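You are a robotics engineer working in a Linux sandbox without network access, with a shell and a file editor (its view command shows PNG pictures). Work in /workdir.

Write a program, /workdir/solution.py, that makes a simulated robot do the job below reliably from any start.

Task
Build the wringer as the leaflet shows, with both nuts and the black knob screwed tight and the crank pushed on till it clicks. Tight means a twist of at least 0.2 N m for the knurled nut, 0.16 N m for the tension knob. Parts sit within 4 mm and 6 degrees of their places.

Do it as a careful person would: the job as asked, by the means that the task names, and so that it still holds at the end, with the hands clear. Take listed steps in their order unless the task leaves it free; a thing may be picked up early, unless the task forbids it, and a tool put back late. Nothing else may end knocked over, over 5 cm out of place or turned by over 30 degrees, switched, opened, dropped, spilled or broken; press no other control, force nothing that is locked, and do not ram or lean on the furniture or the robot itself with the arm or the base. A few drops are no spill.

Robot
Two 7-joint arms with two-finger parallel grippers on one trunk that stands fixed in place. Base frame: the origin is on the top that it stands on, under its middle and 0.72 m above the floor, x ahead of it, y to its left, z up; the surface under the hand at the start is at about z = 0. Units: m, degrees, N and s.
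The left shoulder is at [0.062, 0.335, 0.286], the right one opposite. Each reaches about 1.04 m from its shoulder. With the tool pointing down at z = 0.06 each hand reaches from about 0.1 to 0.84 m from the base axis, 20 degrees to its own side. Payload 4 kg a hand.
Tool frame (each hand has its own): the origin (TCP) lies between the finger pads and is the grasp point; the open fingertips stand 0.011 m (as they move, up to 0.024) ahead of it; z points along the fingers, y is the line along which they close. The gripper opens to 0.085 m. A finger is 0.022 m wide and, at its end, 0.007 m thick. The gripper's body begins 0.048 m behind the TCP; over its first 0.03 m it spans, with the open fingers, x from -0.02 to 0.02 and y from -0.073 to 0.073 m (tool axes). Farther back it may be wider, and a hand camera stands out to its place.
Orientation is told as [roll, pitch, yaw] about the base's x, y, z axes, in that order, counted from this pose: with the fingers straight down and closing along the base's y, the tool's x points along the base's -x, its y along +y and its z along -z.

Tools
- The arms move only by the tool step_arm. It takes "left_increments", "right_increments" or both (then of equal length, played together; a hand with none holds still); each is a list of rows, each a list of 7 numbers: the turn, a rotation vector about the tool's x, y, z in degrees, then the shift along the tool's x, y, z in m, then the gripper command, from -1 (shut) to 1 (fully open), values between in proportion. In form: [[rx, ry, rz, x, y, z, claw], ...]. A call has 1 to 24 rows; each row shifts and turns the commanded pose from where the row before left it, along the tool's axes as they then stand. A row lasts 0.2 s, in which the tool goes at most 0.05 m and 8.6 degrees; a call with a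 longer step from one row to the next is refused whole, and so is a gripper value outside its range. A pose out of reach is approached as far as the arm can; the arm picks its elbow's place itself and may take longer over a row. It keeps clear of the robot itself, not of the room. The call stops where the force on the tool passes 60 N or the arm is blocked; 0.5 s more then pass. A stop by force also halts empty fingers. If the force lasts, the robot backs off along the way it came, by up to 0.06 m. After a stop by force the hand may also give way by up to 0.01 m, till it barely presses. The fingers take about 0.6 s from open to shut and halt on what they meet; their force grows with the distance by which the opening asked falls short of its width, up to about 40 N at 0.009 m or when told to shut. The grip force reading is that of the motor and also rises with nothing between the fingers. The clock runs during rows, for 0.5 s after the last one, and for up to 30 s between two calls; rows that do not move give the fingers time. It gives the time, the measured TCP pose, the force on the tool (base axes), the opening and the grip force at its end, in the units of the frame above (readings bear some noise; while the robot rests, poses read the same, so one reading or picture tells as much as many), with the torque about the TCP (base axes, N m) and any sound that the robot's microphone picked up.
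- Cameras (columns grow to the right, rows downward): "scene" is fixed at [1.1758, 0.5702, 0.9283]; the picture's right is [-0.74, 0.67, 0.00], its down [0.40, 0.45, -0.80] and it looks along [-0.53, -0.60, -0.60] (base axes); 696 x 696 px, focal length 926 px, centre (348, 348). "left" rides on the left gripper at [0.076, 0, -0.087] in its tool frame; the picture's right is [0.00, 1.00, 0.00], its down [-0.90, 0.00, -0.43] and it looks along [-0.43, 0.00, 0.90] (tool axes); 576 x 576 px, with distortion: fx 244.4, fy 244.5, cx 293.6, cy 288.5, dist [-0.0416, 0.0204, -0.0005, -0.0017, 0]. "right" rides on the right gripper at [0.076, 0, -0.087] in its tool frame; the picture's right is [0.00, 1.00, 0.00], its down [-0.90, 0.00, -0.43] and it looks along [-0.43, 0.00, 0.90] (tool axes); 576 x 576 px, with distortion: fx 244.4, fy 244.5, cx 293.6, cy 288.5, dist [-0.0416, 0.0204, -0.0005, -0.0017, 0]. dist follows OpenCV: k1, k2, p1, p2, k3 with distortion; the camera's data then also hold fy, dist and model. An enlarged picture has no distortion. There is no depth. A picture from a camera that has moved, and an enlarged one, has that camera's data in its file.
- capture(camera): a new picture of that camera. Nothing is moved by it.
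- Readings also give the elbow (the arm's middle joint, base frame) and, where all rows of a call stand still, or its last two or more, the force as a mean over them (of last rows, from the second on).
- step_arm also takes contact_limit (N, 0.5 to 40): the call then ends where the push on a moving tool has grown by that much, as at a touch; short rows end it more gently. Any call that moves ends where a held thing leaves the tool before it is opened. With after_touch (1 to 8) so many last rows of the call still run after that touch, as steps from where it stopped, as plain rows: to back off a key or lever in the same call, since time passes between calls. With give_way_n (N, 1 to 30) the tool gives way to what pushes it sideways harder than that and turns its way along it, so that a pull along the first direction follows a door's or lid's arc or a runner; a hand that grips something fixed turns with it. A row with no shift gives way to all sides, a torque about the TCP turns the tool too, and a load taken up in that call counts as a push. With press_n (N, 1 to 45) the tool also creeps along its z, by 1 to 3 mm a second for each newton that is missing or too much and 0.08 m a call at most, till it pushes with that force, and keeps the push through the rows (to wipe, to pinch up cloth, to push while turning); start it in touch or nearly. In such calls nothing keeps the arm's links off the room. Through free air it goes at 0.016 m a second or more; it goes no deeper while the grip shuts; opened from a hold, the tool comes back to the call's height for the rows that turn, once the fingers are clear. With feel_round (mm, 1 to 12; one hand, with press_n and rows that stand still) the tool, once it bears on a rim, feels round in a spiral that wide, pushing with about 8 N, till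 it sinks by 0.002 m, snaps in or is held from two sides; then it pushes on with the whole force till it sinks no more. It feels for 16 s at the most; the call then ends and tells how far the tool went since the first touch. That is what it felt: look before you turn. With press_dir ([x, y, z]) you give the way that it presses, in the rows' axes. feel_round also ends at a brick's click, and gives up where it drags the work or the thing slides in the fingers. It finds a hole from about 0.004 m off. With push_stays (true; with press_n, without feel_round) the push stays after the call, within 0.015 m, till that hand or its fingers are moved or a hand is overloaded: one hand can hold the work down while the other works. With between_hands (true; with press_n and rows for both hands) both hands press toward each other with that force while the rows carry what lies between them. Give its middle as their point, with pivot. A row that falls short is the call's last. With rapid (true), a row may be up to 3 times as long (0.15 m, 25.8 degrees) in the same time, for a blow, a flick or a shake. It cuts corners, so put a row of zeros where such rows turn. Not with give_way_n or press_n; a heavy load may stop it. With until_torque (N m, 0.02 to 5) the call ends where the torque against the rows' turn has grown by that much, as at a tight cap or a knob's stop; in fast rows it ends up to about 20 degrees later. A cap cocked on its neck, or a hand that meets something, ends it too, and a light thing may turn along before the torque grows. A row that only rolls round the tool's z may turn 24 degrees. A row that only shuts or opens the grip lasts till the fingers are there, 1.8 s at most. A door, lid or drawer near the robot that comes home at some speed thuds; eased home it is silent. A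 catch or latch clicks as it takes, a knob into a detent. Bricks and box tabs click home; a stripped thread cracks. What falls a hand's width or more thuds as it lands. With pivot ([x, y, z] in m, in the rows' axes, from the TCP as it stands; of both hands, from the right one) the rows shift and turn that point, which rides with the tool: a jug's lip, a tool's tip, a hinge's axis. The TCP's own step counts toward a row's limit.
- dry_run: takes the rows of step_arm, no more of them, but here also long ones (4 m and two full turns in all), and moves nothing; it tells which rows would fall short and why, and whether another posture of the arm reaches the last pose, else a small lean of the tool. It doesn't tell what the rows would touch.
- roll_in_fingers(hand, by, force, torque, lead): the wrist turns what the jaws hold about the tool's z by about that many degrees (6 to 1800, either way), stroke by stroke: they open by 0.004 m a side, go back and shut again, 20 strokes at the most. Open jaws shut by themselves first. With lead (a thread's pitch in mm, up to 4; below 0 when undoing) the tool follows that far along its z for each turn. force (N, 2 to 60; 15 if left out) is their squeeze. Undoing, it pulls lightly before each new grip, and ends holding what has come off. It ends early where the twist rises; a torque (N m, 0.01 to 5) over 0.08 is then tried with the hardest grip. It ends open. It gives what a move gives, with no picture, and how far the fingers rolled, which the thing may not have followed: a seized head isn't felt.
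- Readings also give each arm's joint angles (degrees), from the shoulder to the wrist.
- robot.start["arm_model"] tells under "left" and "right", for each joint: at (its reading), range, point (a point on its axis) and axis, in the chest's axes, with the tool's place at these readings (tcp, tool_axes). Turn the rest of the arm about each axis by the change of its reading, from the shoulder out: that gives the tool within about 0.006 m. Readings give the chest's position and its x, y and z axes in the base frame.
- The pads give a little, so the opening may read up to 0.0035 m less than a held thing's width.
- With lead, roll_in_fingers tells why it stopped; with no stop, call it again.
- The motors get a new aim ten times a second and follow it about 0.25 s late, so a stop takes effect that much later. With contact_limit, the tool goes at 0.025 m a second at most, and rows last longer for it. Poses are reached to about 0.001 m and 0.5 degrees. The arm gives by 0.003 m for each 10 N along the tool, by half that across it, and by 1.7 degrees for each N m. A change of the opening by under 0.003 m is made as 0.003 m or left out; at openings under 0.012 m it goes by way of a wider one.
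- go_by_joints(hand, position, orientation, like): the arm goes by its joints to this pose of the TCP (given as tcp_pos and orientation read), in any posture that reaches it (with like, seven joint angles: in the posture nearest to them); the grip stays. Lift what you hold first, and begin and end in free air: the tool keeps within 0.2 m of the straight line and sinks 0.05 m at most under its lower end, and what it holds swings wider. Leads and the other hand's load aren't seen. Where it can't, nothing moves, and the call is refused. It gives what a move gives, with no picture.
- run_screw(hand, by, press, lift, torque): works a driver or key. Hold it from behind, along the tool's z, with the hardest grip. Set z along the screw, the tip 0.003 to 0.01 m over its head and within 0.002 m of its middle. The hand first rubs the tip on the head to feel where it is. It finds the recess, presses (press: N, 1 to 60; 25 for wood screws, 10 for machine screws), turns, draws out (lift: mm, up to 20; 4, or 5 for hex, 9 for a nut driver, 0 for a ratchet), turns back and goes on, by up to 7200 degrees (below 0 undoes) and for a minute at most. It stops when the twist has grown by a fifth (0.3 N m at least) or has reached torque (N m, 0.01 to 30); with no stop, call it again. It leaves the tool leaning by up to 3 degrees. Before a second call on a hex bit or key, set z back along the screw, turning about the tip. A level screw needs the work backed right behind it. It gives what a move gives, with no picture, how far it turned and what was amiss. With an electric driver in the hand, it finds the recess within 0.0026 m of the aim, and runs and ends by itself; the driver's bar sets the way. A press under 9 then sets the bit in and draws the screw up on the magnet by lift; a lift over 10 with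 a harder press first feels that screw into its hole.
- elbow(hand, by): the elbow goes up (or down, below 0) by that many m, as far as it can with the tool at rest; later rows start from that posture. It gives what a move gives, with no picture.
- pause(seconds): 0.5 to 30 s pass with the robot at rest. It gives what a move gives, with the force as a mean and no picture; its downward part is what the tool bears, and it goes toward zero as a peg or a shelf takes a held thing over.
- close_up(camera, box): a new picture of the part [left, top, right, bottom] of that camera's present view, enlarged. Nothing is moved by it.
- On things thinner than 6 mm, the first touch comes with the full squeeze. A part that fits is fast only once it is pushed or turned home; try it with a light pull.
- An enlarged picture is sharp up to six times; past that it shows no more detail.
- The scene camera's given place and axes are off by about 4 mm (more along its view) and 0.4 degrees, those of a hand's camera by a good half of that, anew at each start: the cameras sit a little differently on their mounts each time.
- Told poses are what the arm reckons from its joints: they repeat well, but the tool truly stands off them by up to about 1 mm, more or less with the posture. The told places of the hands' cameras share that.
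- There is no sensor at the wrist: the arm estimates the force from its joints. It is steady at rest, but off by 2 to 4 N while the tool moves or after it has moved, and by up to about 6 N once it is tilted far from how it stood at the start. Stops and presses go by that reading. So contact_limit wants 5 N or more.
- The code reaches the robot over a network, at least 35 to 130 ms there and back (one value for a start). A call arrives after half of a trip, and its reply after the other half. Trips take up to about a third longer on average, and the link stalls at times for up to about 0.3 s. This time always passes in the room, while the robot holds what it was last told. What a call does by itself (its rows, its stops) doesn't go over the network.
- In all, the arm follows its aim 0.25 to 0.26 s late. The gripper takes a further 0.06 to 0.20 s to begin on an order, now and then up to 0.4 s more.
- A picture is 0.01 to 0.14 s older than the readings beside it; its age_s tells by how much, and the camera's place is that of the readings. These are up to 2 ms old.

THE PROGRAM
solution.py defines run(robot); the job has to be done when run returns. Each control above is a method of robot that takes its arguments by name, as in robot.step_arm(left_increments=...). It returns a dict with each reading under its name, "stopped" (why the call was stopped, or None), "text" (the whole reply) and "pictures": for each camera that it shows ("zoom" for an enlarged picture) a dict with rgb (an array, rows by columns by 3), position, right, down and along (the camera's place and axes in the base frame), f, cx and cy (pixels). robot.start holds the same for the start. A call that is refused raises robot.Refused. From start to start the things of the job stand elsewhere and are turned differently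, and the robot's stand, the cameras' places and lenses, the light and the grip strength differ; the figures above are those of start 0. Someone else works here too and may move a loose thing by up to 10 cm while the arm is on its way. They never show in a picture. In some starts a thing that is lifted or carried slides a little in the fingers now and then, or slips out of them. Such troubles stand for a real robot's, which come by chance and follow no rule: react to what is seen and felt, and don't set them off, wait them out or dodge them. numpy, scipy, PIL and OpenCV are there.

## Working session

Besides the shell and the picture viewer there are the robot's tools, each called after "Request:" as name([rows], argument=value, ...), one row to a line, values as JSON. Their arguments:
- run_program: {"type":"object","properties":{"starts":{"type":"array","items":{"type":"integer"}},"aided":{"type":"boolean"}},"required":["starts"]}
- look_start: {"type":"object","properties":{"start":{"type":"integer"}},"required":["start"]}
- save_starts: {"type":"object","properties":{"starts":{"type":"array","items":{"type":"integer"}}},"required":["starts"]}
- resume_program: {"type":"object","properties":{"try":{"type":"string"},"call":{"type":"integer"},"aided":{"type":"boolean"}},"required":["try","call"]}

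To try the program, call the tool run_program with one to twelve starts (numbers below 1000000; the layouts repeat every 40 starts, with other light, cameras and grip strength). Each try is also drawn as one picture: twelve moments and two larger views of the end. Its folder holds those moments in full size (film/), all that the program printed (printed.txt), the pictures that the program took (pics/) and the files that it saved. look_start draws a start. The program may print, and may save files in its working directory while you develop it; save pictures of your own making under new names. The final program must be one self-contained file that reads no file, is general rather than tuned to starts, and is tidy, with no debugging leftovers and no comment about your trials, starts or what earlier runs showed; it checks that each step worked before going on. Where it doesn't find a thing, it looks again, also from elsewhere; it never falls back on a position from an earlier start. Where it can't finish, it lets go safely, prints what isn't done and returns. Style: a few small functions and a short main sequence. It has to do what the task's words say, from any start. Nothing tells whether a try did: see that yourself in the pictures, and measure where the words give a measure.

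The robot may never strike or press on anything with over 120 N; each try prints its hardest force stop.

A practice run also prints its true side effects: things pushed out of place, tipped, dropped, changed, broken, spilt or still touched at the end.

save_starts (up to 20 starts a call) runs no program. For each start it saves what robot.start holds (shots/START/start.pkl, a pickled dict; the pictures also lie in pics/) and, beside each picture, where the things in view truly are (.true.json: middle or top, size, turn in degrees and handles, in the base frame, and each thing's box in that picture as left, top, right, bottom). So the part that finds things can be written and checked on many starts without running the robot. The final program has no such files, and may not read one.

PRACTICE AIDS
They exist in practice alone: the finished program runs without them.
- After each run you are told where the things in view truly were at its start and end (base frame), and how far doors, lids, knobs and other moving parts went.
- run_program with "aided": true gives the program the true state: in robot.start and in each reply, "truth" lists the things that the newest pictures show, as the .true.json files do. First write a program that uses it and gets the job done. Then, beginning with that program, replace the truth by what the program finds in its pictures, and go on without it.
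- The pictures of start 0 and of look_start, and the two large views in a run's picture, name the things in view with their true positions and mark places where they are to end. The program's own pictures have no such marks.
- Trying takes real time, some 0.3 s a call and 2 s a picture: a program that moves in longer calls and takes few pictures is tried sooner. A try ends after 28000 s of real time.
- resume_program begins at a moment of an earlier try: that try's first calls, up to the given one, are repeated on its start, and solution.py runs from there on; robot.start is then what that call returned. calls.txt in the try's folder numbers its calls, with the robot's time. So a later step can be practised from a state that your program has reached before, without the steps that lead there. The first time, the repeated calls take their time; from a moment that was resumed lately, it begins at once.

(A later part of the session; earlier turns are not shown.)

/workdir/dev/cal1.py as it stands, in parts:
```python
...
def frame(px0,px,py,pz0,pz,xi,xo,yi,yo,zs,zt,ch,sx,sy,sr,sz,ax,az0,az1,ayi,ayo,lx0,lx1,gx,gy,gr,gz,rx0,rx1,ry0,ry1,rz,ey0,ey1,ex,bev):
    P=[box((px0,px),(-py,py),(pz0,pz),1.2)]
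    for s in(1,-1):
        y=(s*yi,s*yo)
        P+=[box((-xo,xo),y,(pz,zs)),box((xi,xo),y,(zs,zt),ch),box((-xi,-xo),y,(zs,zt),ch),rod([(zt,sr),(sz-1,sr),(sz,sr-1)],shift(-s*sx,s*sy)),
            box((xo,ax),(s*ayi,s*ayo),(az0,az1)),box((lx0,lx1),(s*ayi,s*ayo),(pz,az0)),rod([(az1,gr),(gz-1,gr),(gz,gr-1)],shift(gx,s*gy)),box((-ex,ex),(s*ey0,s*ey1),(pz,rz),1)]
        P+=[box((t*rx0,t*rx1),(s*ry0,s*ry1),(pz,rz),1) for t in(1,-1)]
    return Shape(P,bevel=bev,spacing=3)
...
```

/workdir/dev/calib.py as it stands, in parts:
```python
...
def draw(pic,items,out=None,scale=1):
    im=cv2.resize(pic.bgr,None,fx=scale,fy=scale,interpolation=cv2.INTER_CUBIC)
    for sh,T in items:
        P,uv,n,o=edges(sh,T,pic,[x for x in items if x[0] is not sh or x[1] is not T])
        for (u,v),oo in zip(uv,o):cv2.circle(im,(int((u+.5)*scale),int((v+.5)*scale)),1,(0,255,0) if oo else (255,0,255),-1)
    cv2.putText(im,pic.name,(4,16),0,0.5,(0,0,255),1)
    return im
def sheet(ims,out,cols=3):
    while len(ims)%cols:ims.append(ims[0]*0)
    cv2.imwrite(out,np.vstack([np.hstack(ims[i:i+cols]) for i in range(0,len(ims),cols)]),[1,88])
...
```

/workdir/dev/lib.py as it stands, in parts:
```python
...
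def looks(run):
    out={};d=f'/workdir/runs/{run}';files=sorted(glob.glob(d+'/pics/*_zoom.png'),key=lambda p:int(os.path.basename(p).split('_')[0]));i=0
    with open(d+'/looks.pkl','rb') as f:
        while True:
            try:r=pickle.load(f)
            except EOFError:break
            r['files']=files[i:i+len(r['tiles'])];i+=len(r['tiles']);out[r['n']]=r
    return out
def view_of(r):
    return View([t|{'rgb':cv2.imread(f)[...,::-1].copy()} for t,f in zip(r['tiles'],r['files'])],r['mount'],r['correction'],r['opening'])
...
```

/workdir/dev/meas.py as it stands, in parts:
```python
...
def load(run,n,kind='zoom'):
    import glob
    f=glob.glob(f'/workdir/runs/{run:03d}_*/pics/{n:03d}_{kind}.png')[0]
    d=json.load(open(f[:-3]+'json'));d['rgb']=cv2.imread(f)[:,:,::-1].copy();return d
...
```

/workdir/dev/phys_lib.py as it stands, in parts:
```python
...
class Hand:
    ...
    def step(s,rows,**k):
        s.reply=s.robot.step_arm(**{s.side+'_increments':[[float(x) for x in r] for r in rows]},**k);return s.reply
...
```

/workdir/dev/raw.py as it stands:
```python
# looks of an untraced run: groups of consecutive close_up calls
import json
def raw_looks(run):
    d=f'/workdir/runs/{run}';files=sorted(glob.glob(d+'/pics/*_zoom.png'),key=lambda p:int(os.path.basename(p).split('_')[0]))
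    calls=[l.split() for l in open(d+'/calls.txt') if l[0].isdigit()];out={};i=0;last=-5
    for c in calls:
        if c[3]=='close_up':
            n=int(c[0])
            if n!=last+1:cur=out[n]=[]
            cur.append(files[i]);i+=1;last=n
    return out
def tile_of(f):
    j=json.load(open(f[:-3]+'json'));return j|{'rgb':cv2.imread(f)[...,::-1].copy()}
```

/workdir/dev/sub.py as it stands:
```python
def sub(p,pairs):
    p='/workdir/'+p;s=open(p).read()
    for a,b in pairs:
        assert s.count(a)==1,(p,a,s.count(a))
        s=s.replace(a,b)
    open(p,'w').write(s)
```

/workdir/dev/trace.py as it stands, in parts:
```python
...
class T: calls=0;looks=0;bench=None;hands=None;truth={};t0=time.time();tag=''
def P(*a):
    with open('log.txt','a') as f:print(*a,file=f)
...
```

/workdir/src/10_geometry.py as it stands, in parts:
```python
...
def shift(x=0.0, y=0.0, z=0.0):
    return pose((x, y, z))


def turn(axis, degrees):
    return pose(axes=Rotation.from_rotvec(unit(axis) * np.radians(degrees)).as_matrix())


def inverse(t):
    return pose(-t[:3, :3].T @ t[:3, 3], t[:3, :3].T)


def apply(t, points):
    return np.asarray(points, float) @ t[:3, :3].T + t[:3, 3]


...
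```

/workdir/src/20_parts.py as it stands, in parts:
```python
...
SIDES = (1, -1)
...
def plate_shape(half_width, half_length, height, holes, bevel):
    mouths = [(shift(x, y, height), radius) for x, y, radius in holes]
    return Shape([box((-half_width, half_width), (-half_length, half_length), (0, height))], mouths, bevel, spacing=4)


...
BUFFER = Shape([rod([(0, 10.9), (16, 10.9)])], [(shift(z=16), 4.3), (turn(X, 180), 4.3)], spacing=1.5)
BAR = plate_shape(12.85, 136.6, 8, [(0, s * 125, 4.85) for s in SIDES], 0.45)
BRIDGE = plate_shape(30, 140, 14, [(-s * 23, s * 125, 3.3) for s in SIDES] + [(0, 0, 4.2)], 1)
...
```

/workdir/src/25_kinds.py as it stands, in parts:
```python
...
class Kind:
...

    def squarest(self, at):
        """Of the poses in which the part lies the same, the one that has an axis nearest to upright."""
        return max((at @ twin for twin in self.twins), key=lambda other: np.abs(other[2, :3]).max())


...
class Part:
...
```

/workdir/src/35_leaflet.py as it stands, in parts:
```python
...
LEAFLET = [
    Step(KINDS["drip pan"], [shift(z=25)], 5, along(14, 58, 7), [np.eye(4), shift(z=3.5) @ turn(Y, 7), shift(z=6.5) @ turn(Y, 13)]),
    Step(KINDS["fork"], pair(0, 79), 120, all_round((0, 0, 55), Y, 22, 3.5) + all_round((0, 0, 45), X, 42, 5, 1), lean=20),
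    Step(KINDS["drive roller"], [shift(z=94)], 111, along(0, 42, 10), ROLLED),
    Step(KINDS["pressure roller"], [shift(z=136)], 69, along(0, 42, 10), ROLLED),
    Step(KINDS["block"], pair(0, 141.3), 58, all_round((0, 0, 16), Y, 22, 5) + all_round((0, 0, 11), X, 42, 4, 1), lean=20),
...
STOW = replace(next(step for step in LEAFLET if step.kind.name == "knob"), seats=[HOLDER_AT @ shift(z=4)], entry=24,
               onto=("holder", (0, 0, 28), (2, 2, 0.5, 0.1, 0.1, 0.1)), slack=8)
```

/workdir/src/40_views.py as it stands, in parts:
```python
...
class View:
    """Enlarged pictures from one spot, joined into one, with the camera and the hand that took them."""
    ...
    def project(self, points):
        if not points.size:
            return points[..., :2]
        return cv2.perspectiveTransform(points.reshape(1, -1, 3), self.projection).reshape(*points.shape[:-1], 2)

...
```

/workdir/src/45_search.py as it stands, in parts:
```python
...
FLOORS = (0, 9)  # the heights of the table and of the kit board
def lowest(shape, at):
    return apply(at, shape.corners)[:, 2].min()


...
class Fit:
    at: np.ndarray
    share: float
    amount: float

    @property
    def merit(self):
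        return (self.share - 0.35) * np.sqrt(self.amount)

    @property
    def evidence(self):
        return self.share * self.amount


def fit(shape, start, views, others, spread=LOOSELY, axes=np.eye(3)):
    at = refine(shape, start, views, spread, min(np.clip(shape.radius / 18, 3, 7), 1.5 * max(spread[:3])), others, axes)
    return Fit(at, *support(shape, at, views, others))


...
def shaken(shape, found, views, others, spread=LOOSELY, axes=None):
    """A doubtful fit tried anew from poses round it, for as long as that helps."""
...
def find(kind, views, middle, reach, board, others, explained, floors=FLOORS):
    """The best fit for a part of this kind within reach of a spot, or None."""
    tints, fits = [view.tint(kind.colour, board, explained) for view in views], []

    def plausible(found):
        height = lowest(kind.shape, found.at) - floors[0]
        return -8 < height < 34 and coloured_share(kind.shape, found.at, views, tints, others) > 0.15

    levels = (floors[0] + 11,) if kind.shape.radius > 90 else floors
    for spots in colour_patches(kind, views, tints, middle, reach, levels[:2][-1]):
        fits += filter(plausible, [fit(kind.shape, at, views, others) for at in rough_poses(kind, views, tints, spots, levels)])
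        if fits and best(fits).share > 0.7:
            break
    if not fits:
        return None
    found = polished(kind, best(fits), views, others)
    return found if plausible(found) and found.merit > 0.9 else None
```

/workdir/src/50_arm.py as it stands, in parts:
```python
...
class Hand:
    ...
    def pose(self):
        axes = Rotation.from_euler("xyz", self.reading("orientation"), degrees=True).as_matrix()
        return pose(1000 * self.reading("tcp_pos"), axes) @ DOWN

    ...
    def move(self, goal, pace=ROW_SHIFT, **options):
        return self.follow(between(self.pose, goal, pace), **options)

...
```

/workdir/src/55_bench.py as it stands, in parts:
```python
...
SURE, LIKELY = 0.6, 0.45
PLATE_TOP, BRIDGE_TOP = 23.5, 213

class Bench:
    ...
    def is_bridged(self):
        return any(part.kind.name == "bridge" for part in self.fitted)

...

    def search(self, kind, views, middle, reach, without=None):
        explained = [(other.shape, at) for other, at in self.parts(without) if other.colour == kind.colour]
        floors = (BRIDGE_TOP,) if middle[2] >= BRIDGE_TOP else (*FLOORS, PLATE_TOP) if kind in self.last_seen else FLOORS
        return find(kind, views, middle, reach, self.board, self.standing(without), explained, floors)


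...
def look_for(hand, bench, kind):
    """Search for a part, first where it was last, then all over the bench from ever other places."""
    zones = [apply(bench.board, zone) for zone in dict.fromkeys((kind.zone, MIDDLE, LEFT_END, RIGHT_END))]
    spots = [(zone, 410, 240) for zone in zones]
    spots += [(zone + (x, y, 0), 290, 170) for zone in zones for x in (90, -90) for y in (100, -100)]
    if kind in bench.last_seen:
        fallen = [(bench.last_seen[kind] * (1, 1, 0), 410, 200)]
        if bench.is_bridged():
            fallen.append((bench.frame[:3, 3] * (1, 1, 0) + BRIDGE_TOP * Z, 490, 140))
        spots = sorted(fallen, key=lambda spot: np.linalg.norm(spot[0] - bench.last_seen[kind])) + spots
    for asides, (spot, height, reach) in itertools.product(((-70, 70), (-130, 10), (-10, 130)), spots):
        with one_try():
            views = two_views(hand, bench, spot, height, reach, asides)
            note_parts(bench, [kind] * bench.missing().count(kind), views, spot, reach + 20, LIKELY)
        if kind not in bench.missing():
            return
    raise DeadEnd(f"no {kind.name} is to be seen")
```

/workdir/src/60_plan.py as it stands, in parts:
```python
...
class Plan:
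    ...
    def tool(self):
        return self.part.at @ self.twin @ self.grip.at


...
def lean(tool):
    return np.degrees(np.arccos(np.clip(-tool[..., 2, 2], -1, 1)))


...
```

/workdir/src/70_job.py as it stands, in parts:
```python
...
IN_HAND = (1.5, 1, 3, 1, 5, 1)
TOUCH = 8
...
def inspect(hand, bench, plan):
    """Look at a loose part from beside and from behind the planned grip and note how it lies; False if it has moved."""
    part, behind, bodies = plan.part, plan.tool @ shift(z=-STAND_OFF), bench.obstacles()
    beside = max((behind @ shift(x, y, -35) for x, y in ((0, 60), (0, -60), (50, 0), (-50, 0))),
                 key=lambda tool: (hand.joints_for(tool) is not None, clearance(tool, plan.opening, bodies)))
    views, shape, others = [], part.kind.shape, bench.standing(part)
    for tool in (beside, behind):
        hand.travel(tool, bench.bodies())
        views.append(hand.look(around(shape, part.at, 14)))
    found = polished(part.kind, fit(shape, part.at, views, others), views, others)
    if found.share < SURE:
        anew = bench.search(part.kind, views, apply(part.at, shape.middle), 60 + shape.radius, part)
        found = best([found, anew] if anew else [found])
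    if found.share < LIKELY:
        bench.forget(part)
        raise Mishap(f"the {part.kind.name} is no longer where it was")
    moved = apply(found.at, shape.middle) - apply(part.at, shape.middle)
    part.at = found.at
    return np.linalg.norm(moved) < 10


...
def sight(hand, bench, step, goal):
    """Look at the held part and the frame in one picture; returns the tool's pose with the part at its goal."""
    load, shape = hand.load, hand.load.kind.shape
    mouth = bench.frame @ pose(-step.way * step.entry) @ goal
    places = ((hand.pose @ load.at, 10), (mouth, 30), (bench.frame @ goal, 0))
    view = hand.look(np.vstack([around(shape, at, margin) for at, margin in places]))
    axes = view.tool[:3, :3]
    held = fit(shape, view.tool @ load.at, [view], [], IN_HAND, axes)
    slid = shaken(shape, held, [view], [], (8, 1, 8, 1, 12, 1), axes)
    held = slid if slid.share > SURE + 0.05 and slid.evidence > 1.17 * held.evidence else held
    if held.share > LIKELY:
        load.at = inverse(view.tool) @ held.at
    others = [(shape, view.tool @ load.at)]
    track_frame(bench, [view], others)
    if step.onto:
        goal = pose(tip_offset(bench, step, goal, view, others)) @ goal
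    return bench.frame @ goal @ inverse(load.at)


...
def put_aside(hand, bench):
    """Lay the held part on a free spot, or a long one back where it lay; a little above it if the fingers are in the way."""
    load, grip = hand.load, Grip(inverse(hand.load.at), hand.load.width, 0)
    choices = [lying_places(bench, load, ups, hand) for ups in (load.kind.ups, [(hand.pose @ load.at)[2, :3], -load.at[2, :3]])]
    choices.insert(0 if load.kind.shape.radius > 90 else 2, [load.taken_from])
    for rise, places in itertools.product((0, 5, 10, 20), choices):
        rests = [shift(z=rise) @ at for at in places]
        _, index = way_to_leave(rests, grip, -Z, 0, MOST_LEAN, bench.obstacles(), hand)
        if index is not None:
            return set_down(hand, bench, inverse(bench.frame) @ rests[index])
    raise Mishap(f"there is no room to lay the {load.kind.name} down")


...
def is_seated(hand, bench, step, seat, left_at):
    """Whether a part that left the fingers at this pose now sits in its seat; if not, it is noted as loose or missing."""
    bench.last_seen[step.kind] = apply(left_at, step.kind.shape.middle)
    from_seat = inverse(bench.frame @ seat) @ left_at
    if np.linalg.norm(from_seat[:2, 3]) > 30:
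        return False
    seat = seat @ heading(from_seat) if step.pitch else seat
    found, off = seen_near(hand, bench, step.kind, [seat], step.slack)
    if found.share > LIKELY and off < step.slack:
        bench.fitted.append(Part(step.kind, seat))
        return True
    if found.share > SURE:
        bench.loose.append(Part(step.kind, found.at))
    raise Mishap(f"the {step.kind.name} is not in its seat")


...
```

```bash
cd /workdir && cat > dev/t_hole.py <<'EOF'
exec(open('/workdir/dev/lib.py').read())
RS=(4.85,5.1,5.35,5.6)
SH=[plate_shape(12.85, 136.6, 8, [(0, s * 125, r) for s in SIDES], 0.45) for r in RS]
def one(d):
    run=os.path.basename(os.path.dirname(d))
    try:rs=[r for r in looks(run).values() if r['tag']=='sight' and r['load'] and r['load'][0]=='bar']
    except Exception as e:return None
    if not rs or len(rs[0]['files'])!=len(rs[0]['tiles']):return None
    r=rs[0];v=view_of(r);out=[]
    for sh in SH:
        f=fit(sh,v.tool@r['load'][1],[v],[],IN_HAND,v.tool[:3,:3]);a=inverse(v.tool)@f.at
        out.append((f.share,*(apply(a,sh.middle)-apply(r['load'][1],sh.middle))[[0,2]]))
    end=v.project(max((apply(f.at,(0,s*136.6,8 if f.at[2,2]>0 else 0)) for s in SIDES),key=lambda p:apply(inverse(v.tool),p)[0]))[1]
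    im=draw(v,[(SH[2],fit(SH[2],v.tool@r['load'][1],[v],[],IN_HAND,v.tool[:3,:3]).at)],run,(apply(v.tool,(100,0,14)),22),300)
    return run,np.array(out),end,im
import multiprocessing as mp
R=[r for r in mp.Pool(2).map(one,sorted(glob.glob('/workdir/runs/0[23]*/looks.pkl'))) if r]
for run,o,end,_ in R:print(run,' | '.join(f'{a:.2f} {b:4.1f} {c:4.1f}' for a,b,c in o),f'end row {end:.0f}')
print(np.mean([r[1] for r in R],0).round(3).tolist(),np.std([r[1] for r in R],0).round(2).tolist())
sheet([r[3] for r in R[:24]],cols=6)
EOF
OMP_NUM_THREADS=1 python3 dev/t_hole.py
```

```text
027_start29027 0.86 -0.1 -0.9 | 0.85  0.1 -1.5 | 0.87  0.6 -0.6 | 0.88  1.2 -0.9 end row 67
027_start31023 0.85  0.5 -1.8 | 0.89  0.4 -1.7 | 0.87  0.6 -2.2 | 0.88  1.1 -2.5 end row 100
027_start32024 0.91 -0.1 -0.3 | 0.92  0.2 -0.2 | 0.92  0.5 -0.3 | 0.91  0.6 -0.5 end row -144
027_start33015 0.91 -0.2  0.1 | 0.92  0.1  0.0 | 0.92  0.4  0.0 | 0.92  0.7  0.0 end row -143
027_start34031 0.90  0.0  0.2 | 0.90  0.0  0.2 | 0.90  0.0  0.2 | 0.90  0.0  0.2 end row -192
027_start36016 0.87 -0.5 -2.0 | 0.87 -0.1 -1.4 | 0.87  0.1 -1.9 | 0.87  0.7 -2.0 end row 15
031_start37003 0.87  0.2 -1.6 | 0.86  0.6 -1.2 | 0.85  0.9  0.7 | 0.88  1.5  0.5 end row 36
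031_start39009 0.87  0.3 -1.5 | 0.81  0.3 -2.6 | 0.87  0.9 -2.0 | 0.88  1.4 -2.1 end row 38
031_start40018 0.86  0.1 -1.2 | 0.86  0.2 -1.6 | 0.88  0.5 -1.8 | 0.88  1.1 -1.9 end row 57
031_start41022 0.87 -0.1 -1.3 | 0.87  0.2 -1.2 | 0.87  0.4 -1.4 | 0.88  1.0 -1.4 end row 39
031_start42036 0.85 -0.0 -0.7 | 0.85  0.1 -0.9 | 0.85  0.4 -0.9 | 0.87  1.0 -0.7 end row 52
033_start38005 0.86  0.0 -1.1 | 0.76 -0.0 -2.2 | 0.87  0.6 -1.0 | 0.88  1.3 -1.0 end row 45
033_start43022 0.88  0.1 -1.2 | 0.84  0.2 -2.0 | 0.85  0.9 -0.7 | 0.89  1.3 -1.1 end row 78
033_start44032 0.86 -0.7  1.0 | 0.87 -0.5  1.2 | 0.85 -0.2  0.9 | 0.86  0.3  0.6 end row 41
033_start45035 0.87 -0.3 -0.5 | 0.86  0.1 -0.0 | 0.86  0.2 -0.6 | 0.87  0.8 -0.8 end row 74
033_start46037 0.85 -0.0 -0.7 | 0.84  0.0 -1.2 | 0.86  0.4 -0.9 | 0.89  1.1 -0.6 end row 56
033_start47039 0.87 -0.2 -0.9 | 0.85  0.0 -1.1 | 0.88  0.5 -0.6 | 0.89  1.1 -0.5 end row 46
[[0.871, -0.06, -0.848], [0.859, 0.114, -1.01], [0.872, 0.451, -0.765], [0.884, 0.951, -0.855]] [[0.02, 0.28, 0.76], [0.04, 0.23, 0.95], [0.02, 0.3, 0.88], [0.01, 0.38, 0.89]]
```

View /tmp/m.jpg

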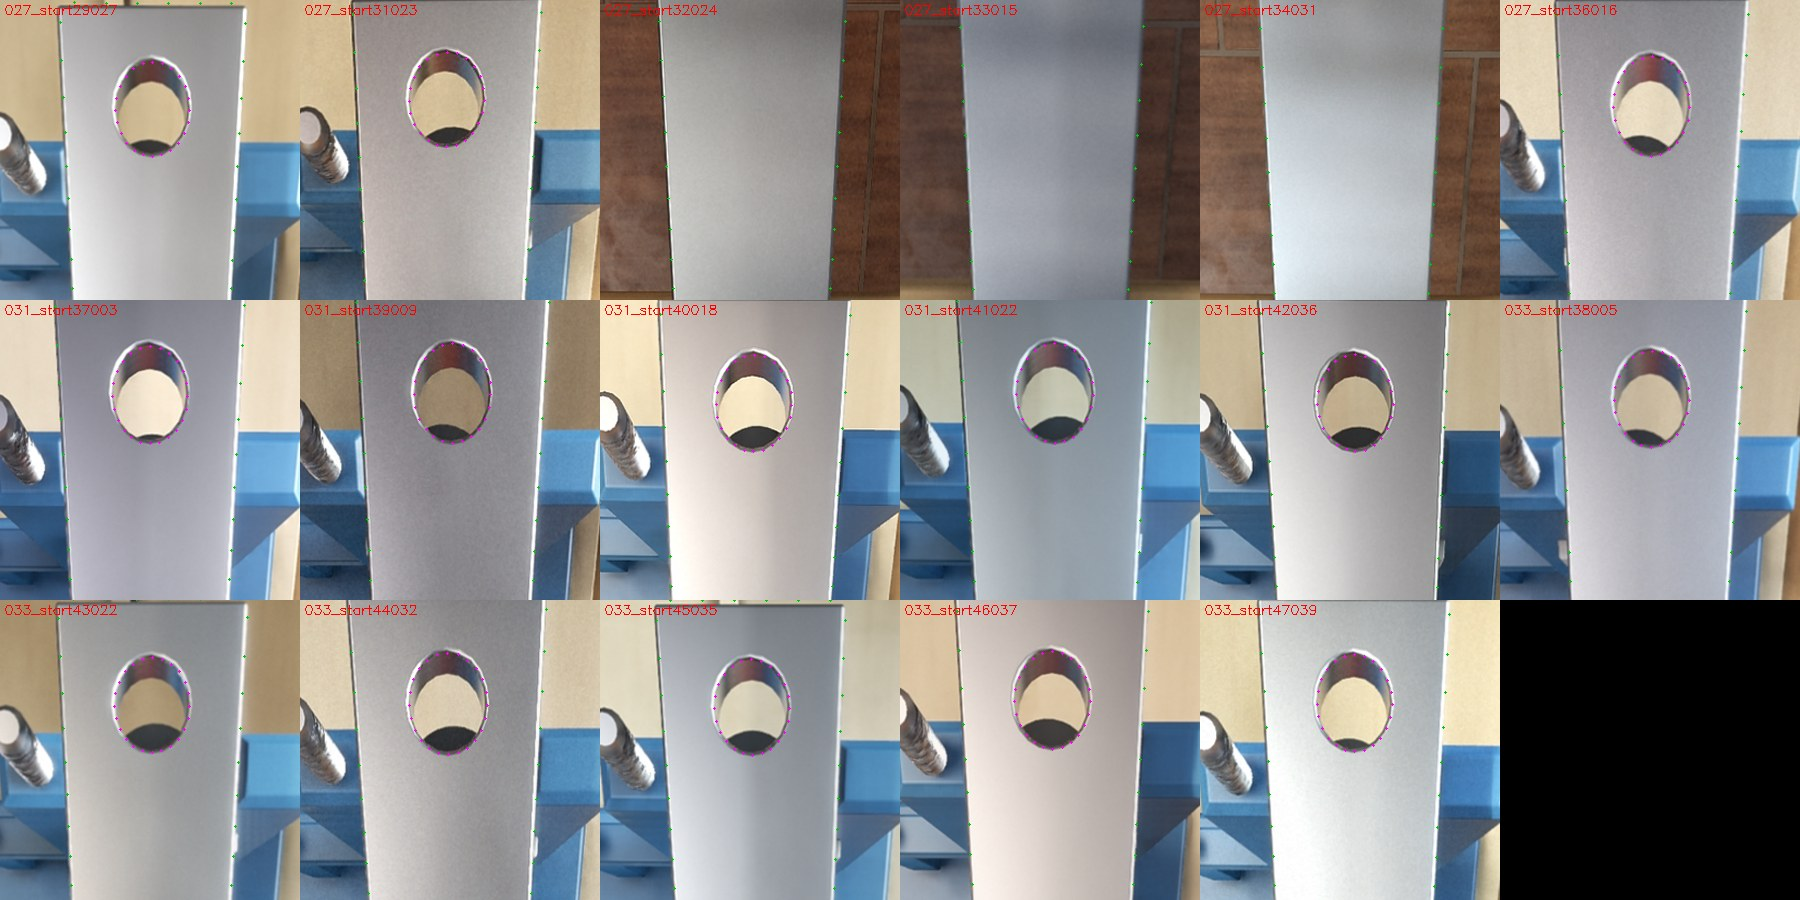

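```bash
cd /workdir && cat > dev/t_hole2.py <<'EOF'
exec(open('/workdir/dev/lib.py').read());exec(open('/workdir/dev/raw.py').read())
RS=(4.85,5.2,5.35,5.5)
SH=[plate_shape(12.85, 136.6, 8, [(0, s * 125, r) for s in SIDES], 0.45) for r in RS]
g=[g for g in LEAFLET[6].grips if g.cost==0 and lean(g.at)<1]
def test(v,at):
    out=[];axes=v.tool[:3,:3]
    for sh in SH:
        rng=np.random.default_rng(1);o=[]
        for i in range(14):
            st=shift(rng.normal()*1.2,0,rng.normal()*2)@at@turn(X,rng.normal()*1.2)
            held=fit(sh,v.tool@st,[v],[],IN_HAND,axes)
            slid=shaken(sh,held,[v],[],(1.5,1,8,1,12,1),axes)
            held = slid if slid.share > SURE + 0.05 and slid.evidence > 1.17 * held.evidence else held
            a=inverse(v.tool)@held.at;o.append((held.share,*(apply(a,sh.middle)-apply(at,sh.middle))[[0,2]]))
        o=np.array(o);out.append(np.r_[o.mean(0),o.std(0)[1:]])
    return np.array(out)
def one(d):
    if isinstance(d,int):
        L=raw_looks('034_start48027');mount,corr=pickle.load(open('/tmp/mc.pkl','rb'))
        return f'48027:{d}     ',test(View([tile_of(f) for f in L[d]],mount,corr,25),inverse(g[0].at))
    run=os.path.basename(os.path.dirname(d))
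    rs=[r for r in looks(run).values() if r['tag']=='sight' and r['load'] and r['load'][0]=='bar']
    if not rs or len(rs[0]['files'])!=len(rs[0]['tiles']):return None
    return run,test(view_of(rs[0]),rs[0]['load'][1])
import multiprocessing as mp
R=[r for r in mp.Pool(2).map(one,[287,296,310]+sorted(glob.glob('/workdir/runs/03*/looks.pkl'))) if r]
for run,o in R:print(run,' | '.join(f'{a:.2f} x{b:4.1f}~{d:.1f} z{c:4.1f}~{e:.1f}' for a,b,c,d,e in o))
print(np.mean([r[1] for r in R],0).round(2).tolist())
EOF
OMP_NUM_THREADS=1 python3 dev/t_hole2.py
```

```text
48027:287      0.79 x-0.9~0.3 z-2.6~1.4 | 0.85 x-0.5~0.8 z-2.3~1.0 | 0.88 x 0.4~1.1 z-2.2~0.5 | 0.88 x 0.7~1.3 z-1.9~0.5
48027:296      0.79 x-0.9~0.4 z-2.1~1.3 | 0.84 x-0.6~0.7 z-2.2~1.1 | 0.87 x 0.0~1.2 z-1.8~0.6 | 0.88 x 0.7~1.3 z-1.7~0.5
48027:310      0.80 x-0.6~0.6 z-2.6~1.2 | 0.84 x-0.8~0.6 z-2.6~1.2 | 0.89 x-0.2~0.8 z-2.3~0.6 | 0.86 x 0.0~1.1 z-2.2~0.7
031_start37003 0.84 x 0.3~0.3 z-0.9~1.3 | 0.84 x 0.7~0.4 z-0.6~1.2 | 0.86 x 1.1~0.4 z-0.2~1.2 | 0.87 x 1.4~0.2 z 0.4~0.9
031_start39009 0.86 x 0.3~0.3 z-1.6~0.5 | 0.80 x 0.4~0.4 z-2.3~1.0 | 0.84 x 0.7~0.5 z-1.7~0.7 | 0.86 x 1.1~0.7 z-1.3~0.6
031_start40018 0.81 x 0.2~0.3 z-1.3~0.9 | 0.84 x 0.3~0.2 z-1.9~0.7 | 0.86 x 0.5~0.2 z-1.8~0.5 | 0.88 x 0.9~0.4 z-1.1~0.5
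031_start41022 0.86 x-0.1~0.2 z-1.2~0.5 | 0.80 x 0.1~0.2 z-2.0~0.9 | 0.86 x 0.4~0.1 z-1.4~0.4 | 0.88 x 0.9~0.2 z-0.5~0.3
031_start42036 0.83 x-0.0~0.3 z-0.7~0.8 | 0.82 x 0.1~0.2 z-1.4~0.9 | 0.85 x 0.4~0.1 z-0.9~0.5 | 0.86 x 0.7~0.1 z-1.0~0.2
033_start38005 0.85 x 0.2~0.3 z-0.9~0.5 | 0.79 x 0.2~0.2 z-1.9~0.8 | 0.87 x 0.6~0.1 z-1.0~0.4 | 0.87 x 1.0~0.1 z 0.0~0.4
033_start43022 0.85 x 0.4~0.4 z-1.2~0.5 | 0.86 x 0.5~0.1 z-1.6~0.5 | 0.85 x 0.9~0.1 z-0.8~0.5 | 0.87 x 1.1~0.2 z-1.6~0.6
033_start44032 0.85 x-0.6~0.2 z 1.2~0.5 | 0.78 x-0.5~0.1 z 0.4~0.8 | 0.84 x-0.2~0.2 z 0.9~0.4 | 0.88 x 0.2~0.1 z 1.8~0.4
033_start45035 0.86 x-0.2~0.2 z-0.4~0.5 | 0.80 x-0.0~0.2 z-1.1~0.8 | 0.86 x 0.2~0.1 z-0.6~0.4 | 0.88 x 0.6~0.1 z 0.2~0.4
033_start46037 0.85 x-0.0~0.1 z-0.6~0.4 | 0.82 x 0.1~0.1 z-1.4~0.7 | 0.86 x 0.4~0.1 z-1.0~0.4 | 0.88 x 0.7~0.1 z-0.1~0.4
033_start47039 0.86 x-0.1~0.2 z-0.5~0.6 | 0.82 x 0.1~0.2 z-1.3~0.8 | 0.87 x 0.4~0.1 z-0.7~0.4 | 0.88 x 0.7~0.2 z 0.1~0.4
[[0.84, -0.16, -1.1, 0.28, 0.79], [0.82, 0.01, -1.58, 0.32, 0.88], [0.86, 0.41, -1.12, 0.37, 0.53], [0.87, 0.77, -0.64, 0.45, 0.5]]
```

```bash
cd /workdir && cat > dev/t_slips.py <<'EOF'
import glob,re,numpy as np
for f in sorted(glob.glob('runs/0*/log.txt')):
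    L=open(f).read().split('\n');frame=None;step='';t0=0;p0=None;last=None;n=0
    for l in L:
        if l.startswith('== STEP'):step=l.split()[3]
        m=re.match(r'  (track_frame|find) .*?(frame |s\) )\d\.\d+/\d+ \[([^\]]*)\]',l)
        if m and (m[1]=='track_frame' or m[2]=='frame '):frame=np.array(m[3].split(),float)
        m=re.match(r'   \[(\d+)\] (\S+) .* p\[([^\]]*)\]',l)
        if m:last=(float(m[2]),np.array(m[3].split(),float));n+=1
        if l.startswith('  take (') or l.startswith('  inspect'):t0,p0=last;n=0
        if re.match(r'  (take|deliver) MISHAP.*slipped',l):print(f.split('/')[1],step,l.split()[0],f'dt {last[0]-t0:.1f} call {n} moved {np.linalg.norm((last[1]-p0)[:2]):.0f}',(last[1]-frame).round())
EOF
python3 dev/t_slips.py
```

```text
017_start9 drip take dt 9.3 call 5 moved 14 [ 51. 445.  57.]
019_start0 nut deliver dt 1.3 call 1 moved 18 [189. 429.  91.]
019_start30 fork deliver dt 2.1 call 1 moved 90 [ 29. 190. 330.]
019_start5 drip deliver dt 1.4 call 1 moved 7 [ 34. 378. 151.]
020_start0 buffer deliver dt 2.9 call 1 moved 216 [ 18. 131. 284.]
020_start19 bridge deliver dt 2.0 call 1 moved 104 [  82. -323.  196.]
020_start4 fork deliver dt 4.0 call 1 moved 43 [  2. 156. 332.]
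020_start4 fork deliver dt 0.9 call 1 moved 0 [-121.  166.  114.]
020_start4 nut deliver dt 2.5 call 1 moved 200 [133. 155. 257.]
023_start32 bar deliver dt 1.8 call 1 moved 10 [ 100. -207.  259.]
023_start35 drip deliver dt 1.9 call 1 moved 51 [-11. 390. 155.]
023_start5 drip deliver dt 1.5 call 1 moved 8 [ 34. 378. 151.]
023_start5 fork deliver dt 2.0 call 1 moved 91 [175. 192. 228.]
023_start5 fork take dt 9.6 call 5 moved 2 [ 40. 176. 108.]
023_start5 fork deliver dt 0.8 call 1 moved 0 [ -9. 398.  72.]
023_start9 drip deliver dt 2.1 call 1 moved 119 [ 39. 326. 210.]
027_start33015 fork deliver dt 14.2 call 4 moved 357 [  -3. -124.  215.]
027_start33015 block deliver dt 2.5 call 1 moved 151 [ 16. 354. 156.]
027_start33015 bar deliver dt 19.8 call 9 moved 297 [ -2.  76. 210.]
027_start34031 nut take dt 9.8 call 7 moved 3 [180. 418. 100.]
031_start42036 fork deliver dt 1.0 call 1 moved 1 [ 25. 281. 174.]
033_start44032 drip deliver dt 2.0 call 1 moved 117 [ 19. 310. 216.]
```

```bash
cd /workdir && cp -r src src_bak8 && grep -n 'radius > 90\|radius < 50' src/*.py && cat > /tmp/e.py <<'EOF'
exec(open('/workdir/dev/sub.py').read())
sub('src/20_parts.py',[('(0, s * 125, 4.85)','(0, s * 125, 5.35)')])
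sub('src/25_kinds.py',[('''    def squarest(self, at):''','''    @property
    def is_long(self):
        return self.shape.radius > 90

    def squarest(self, at):''')])
sub('src/45_search.py',[('if kind.shape.radius > 90 else floors','if kind.is_long else floors')])
sub('src/55_bench.py',[
('PLATE_TOP, BRIDGE_TOP = 23.5, 213','PLATE_TOP, ROLLERS_TOP, BRIDGE_TOP = 23.5, 165, 213'),
('''    def search(self, kind, views, middle, reach, without=None):
''','''    def search(self, kind, views, spot, reach, without=None):
        """Find a part that lies round a spot: at the spot's height if that is up on the frame, else on any floor."""
'''),
('''        floors = (BRIDGE_TOP,) if middle[2] >= BRIDGE_TOP else (*FLOORS, PLATE_TOP) if kind in self.last_seen else FLOORS
        return find(kind, views, middle, reach,''','''        floors = (spot[2],) if spot[2] > 60 else (*FLOORS, PLATE_TOP) if kind in self.last_seen else FLOORS
        return find(kind, views, spot, reach,'''),
('''        if bench.is_bridged():
            fallen.append((bench.frame[:3, 3] * (1, 1, 0) + BRIDGE_TOP * Z, 490, 140))''',
'''        if bench.is_bridged() or kind.is_long:
            fallen.append((np.r_[bench.frame[:2, 3], BRIDGE_TOP if bench.is_bridged() else ROLLERS_TOP], 490, 140))'''),
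])
sub('src/70_job.py',[
('''        anew = bench.search(part.kind, views, apply(part.at, shape.middle), 60 + shape.radius, part)
''','''        spot = np.r_[apply(part.at, shape.middle)[:2], lowest(shape, part.at)]
        anew = bench.search(part.kind, views, spot, 60 + shape.radius, part)
'''),
('(8, 1, 8, 1, 12, 1), axes)','(1 if load.kind.is_long else 8, 1, 8, 1, 12, 1), axes)'),
('0 if load.kind.shape.radius > 90 else 2','0 if load.kind.is_long else 2'),
('''    if found.share > SURE:
        bench.loose.append(Part(step.kind, found.at))''','''    if found.share > LIKELY and found.merit > 1.1:
        bench.loose.append(Part(step.kind, found.at))'''),
])
EOF
python3 /tmp/e.py && cat > dev/stress3.py <<'EOF'

# ================================================================ DEV STRESS 3: let parts go beside their seats
import zlib
RNG=np.random.default_rng(zlib.crc32(os.getcwd().encode()))
class S: off=False;step=None
_fp2=fit_part
def fit_part(hand,bench,step,seat,**k):
    S.step=step;S.off=step is not STOW and RNG.random()<{'bar':1,'bridge':.7,'feed board':.8,'drip pan':.5,'pressure roller':.4,'drive roller':.4,'crank':0,'knob':.3}.get(step.kind.name,.15)
    _fp2(hand,bench,step,seat,**k)
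_si2=slide_in
def slide_in(hand,seated,way,entry):
    if not(S.off and entry):return _si2(hand,seated,way,entry)
    S.off=False;long=hand.load.kind.is_long
    d=T.bench.frame[:3,:3]@np.array([RNG.uniform(-3,3),RNG.choice((-1,1))*(RNG.uniform(5,18) if long else RNG.uniform(2.5,5)),0])
    seated=pose(d)@seated
    if hand.move(pose(-way*(entry+6))@seated,8,contact_limit=TOUCH):hand.move(seated,3,contact_limit=TOUCH)
    P('  DEV OFF SEAT',d,'short',(seated-hand.pose)[:3,3]@way);return 0
EOF
dev/build.sh dev/trace.py dev/stress3.py dev/full_main.py; diff -r src_bak8 src | head -80
```

```text
src/45_search.py:103:    if shape.radius < 50:
src/45_search.py:143:    levels = (floors[0] + 11,) if kind.shape.radius > 90 else floors
src/70_job.py:160:    choices.insert(0 if load.kind.shape.radius > 90 else 2, [load.taken_from])
1812 solution.py
diff -r src_bak8/20_parts.py src/20_parts.py
69c69
< BAR = plate_shape(12.85, 136.6, 8, [(0, s * 125, 4.85) for s in SIDES], 0.45)
---
> BAR = plate_shape(12.85, 136.6, 8, [(0, s * 125, 5.35) for s in SIDES], 0.45)
diff -r src_bak8/25_kinds.py src/25_kinds.py
44a45,48
>     @property
>     def is_long(self):
>         return self.shape.radius > 90
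> 
diff -r src_bak8/45_search.py src/45_search.py
143c143
<     levels = (floors[0] + 11,) if kind.shape.radius > 90 else floors
---
>     levels = (floors[0] + 11,) if kind.is_long else floors
diff -r src_bak8/55_bench.py src/55_bench.py
8c8
< PLATE_TOP, BRIDGE_TOP = 23.5, 213
---
> PLATE_TOP, ROLLERS_TOP, BRIDGE_TOP = 23.5, 165, 213
46c46,47
<     def search(self, kind, views, middle, reach, without=None):
---
>     def search(self, kind, views, spot, reach, without=None):
>         """Find a part that lies round a spot: at the spot's height if that is up on the frame, else on any floor."""
48,49c49,50
<         floors = (BRIDGE_TOP,) if middle[2] >= BRIDGE_TOP else (*FLOORS, PLATE_TOP) if kind in self.last_seen else FLOORS
<         return find(kind, views, middle, reach, self.board, self.standing(without), explained, floors)
---
>         floors = (spot[2],) if spot[2] > 60 else (*FLOORS, PLATE_TOP) if kind in self.last_seen else FLOORS
>         return find(kind, views, spot, reach, self.board, self.standing(without), explained, floors)
99,100c100,101
<         if bench.is_bridged():
<             fallen.append((bench.frame[:3, 3] * (1, 1, 0) + BRIDGE_TOP * Z, 490, 140))
---
>         if bench.is_bridged() or kind.is_long:
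>             fallen.append((np.r_[bench.frame[:2, 3], BRIDGE_TOP if bench.is_bridged() else ROLLERS_TOP], 490, 140))
diff -r src_bak8/70_job.py src/70_job.py
24c24,25
<         anew = bench.search(part.kind, views, apply(part.at, shape.middle), 60 + shape.radius, part)
---
>         spot = np.r_[apply(part.at, shape.middle)[:2], lowest(shape, part.at)]
>         anew = bench.search(part.kind, views, spot, 60 + shape.radius, part)
92c93
<     slid = shaken(shape, held, [view], [], (8, 1, 8, 1, 12, 1), axes)
---
>     slid = shaken(shape, held, [view], [], (1 if load.kind.is_long else 8, 1, 8, 1, 12, 1), axes)
160c161
<     choices.insert(0 if load.kind.shape.radius > 90 else 2, [load.taken_from])
---
>     choices.insert(0 if load.kind.is_long else 2, [load.taken_from])
200c201
<     if found.share > SURE:
---
>     if found.share > LIKELY and found.merit > 1.1:
```

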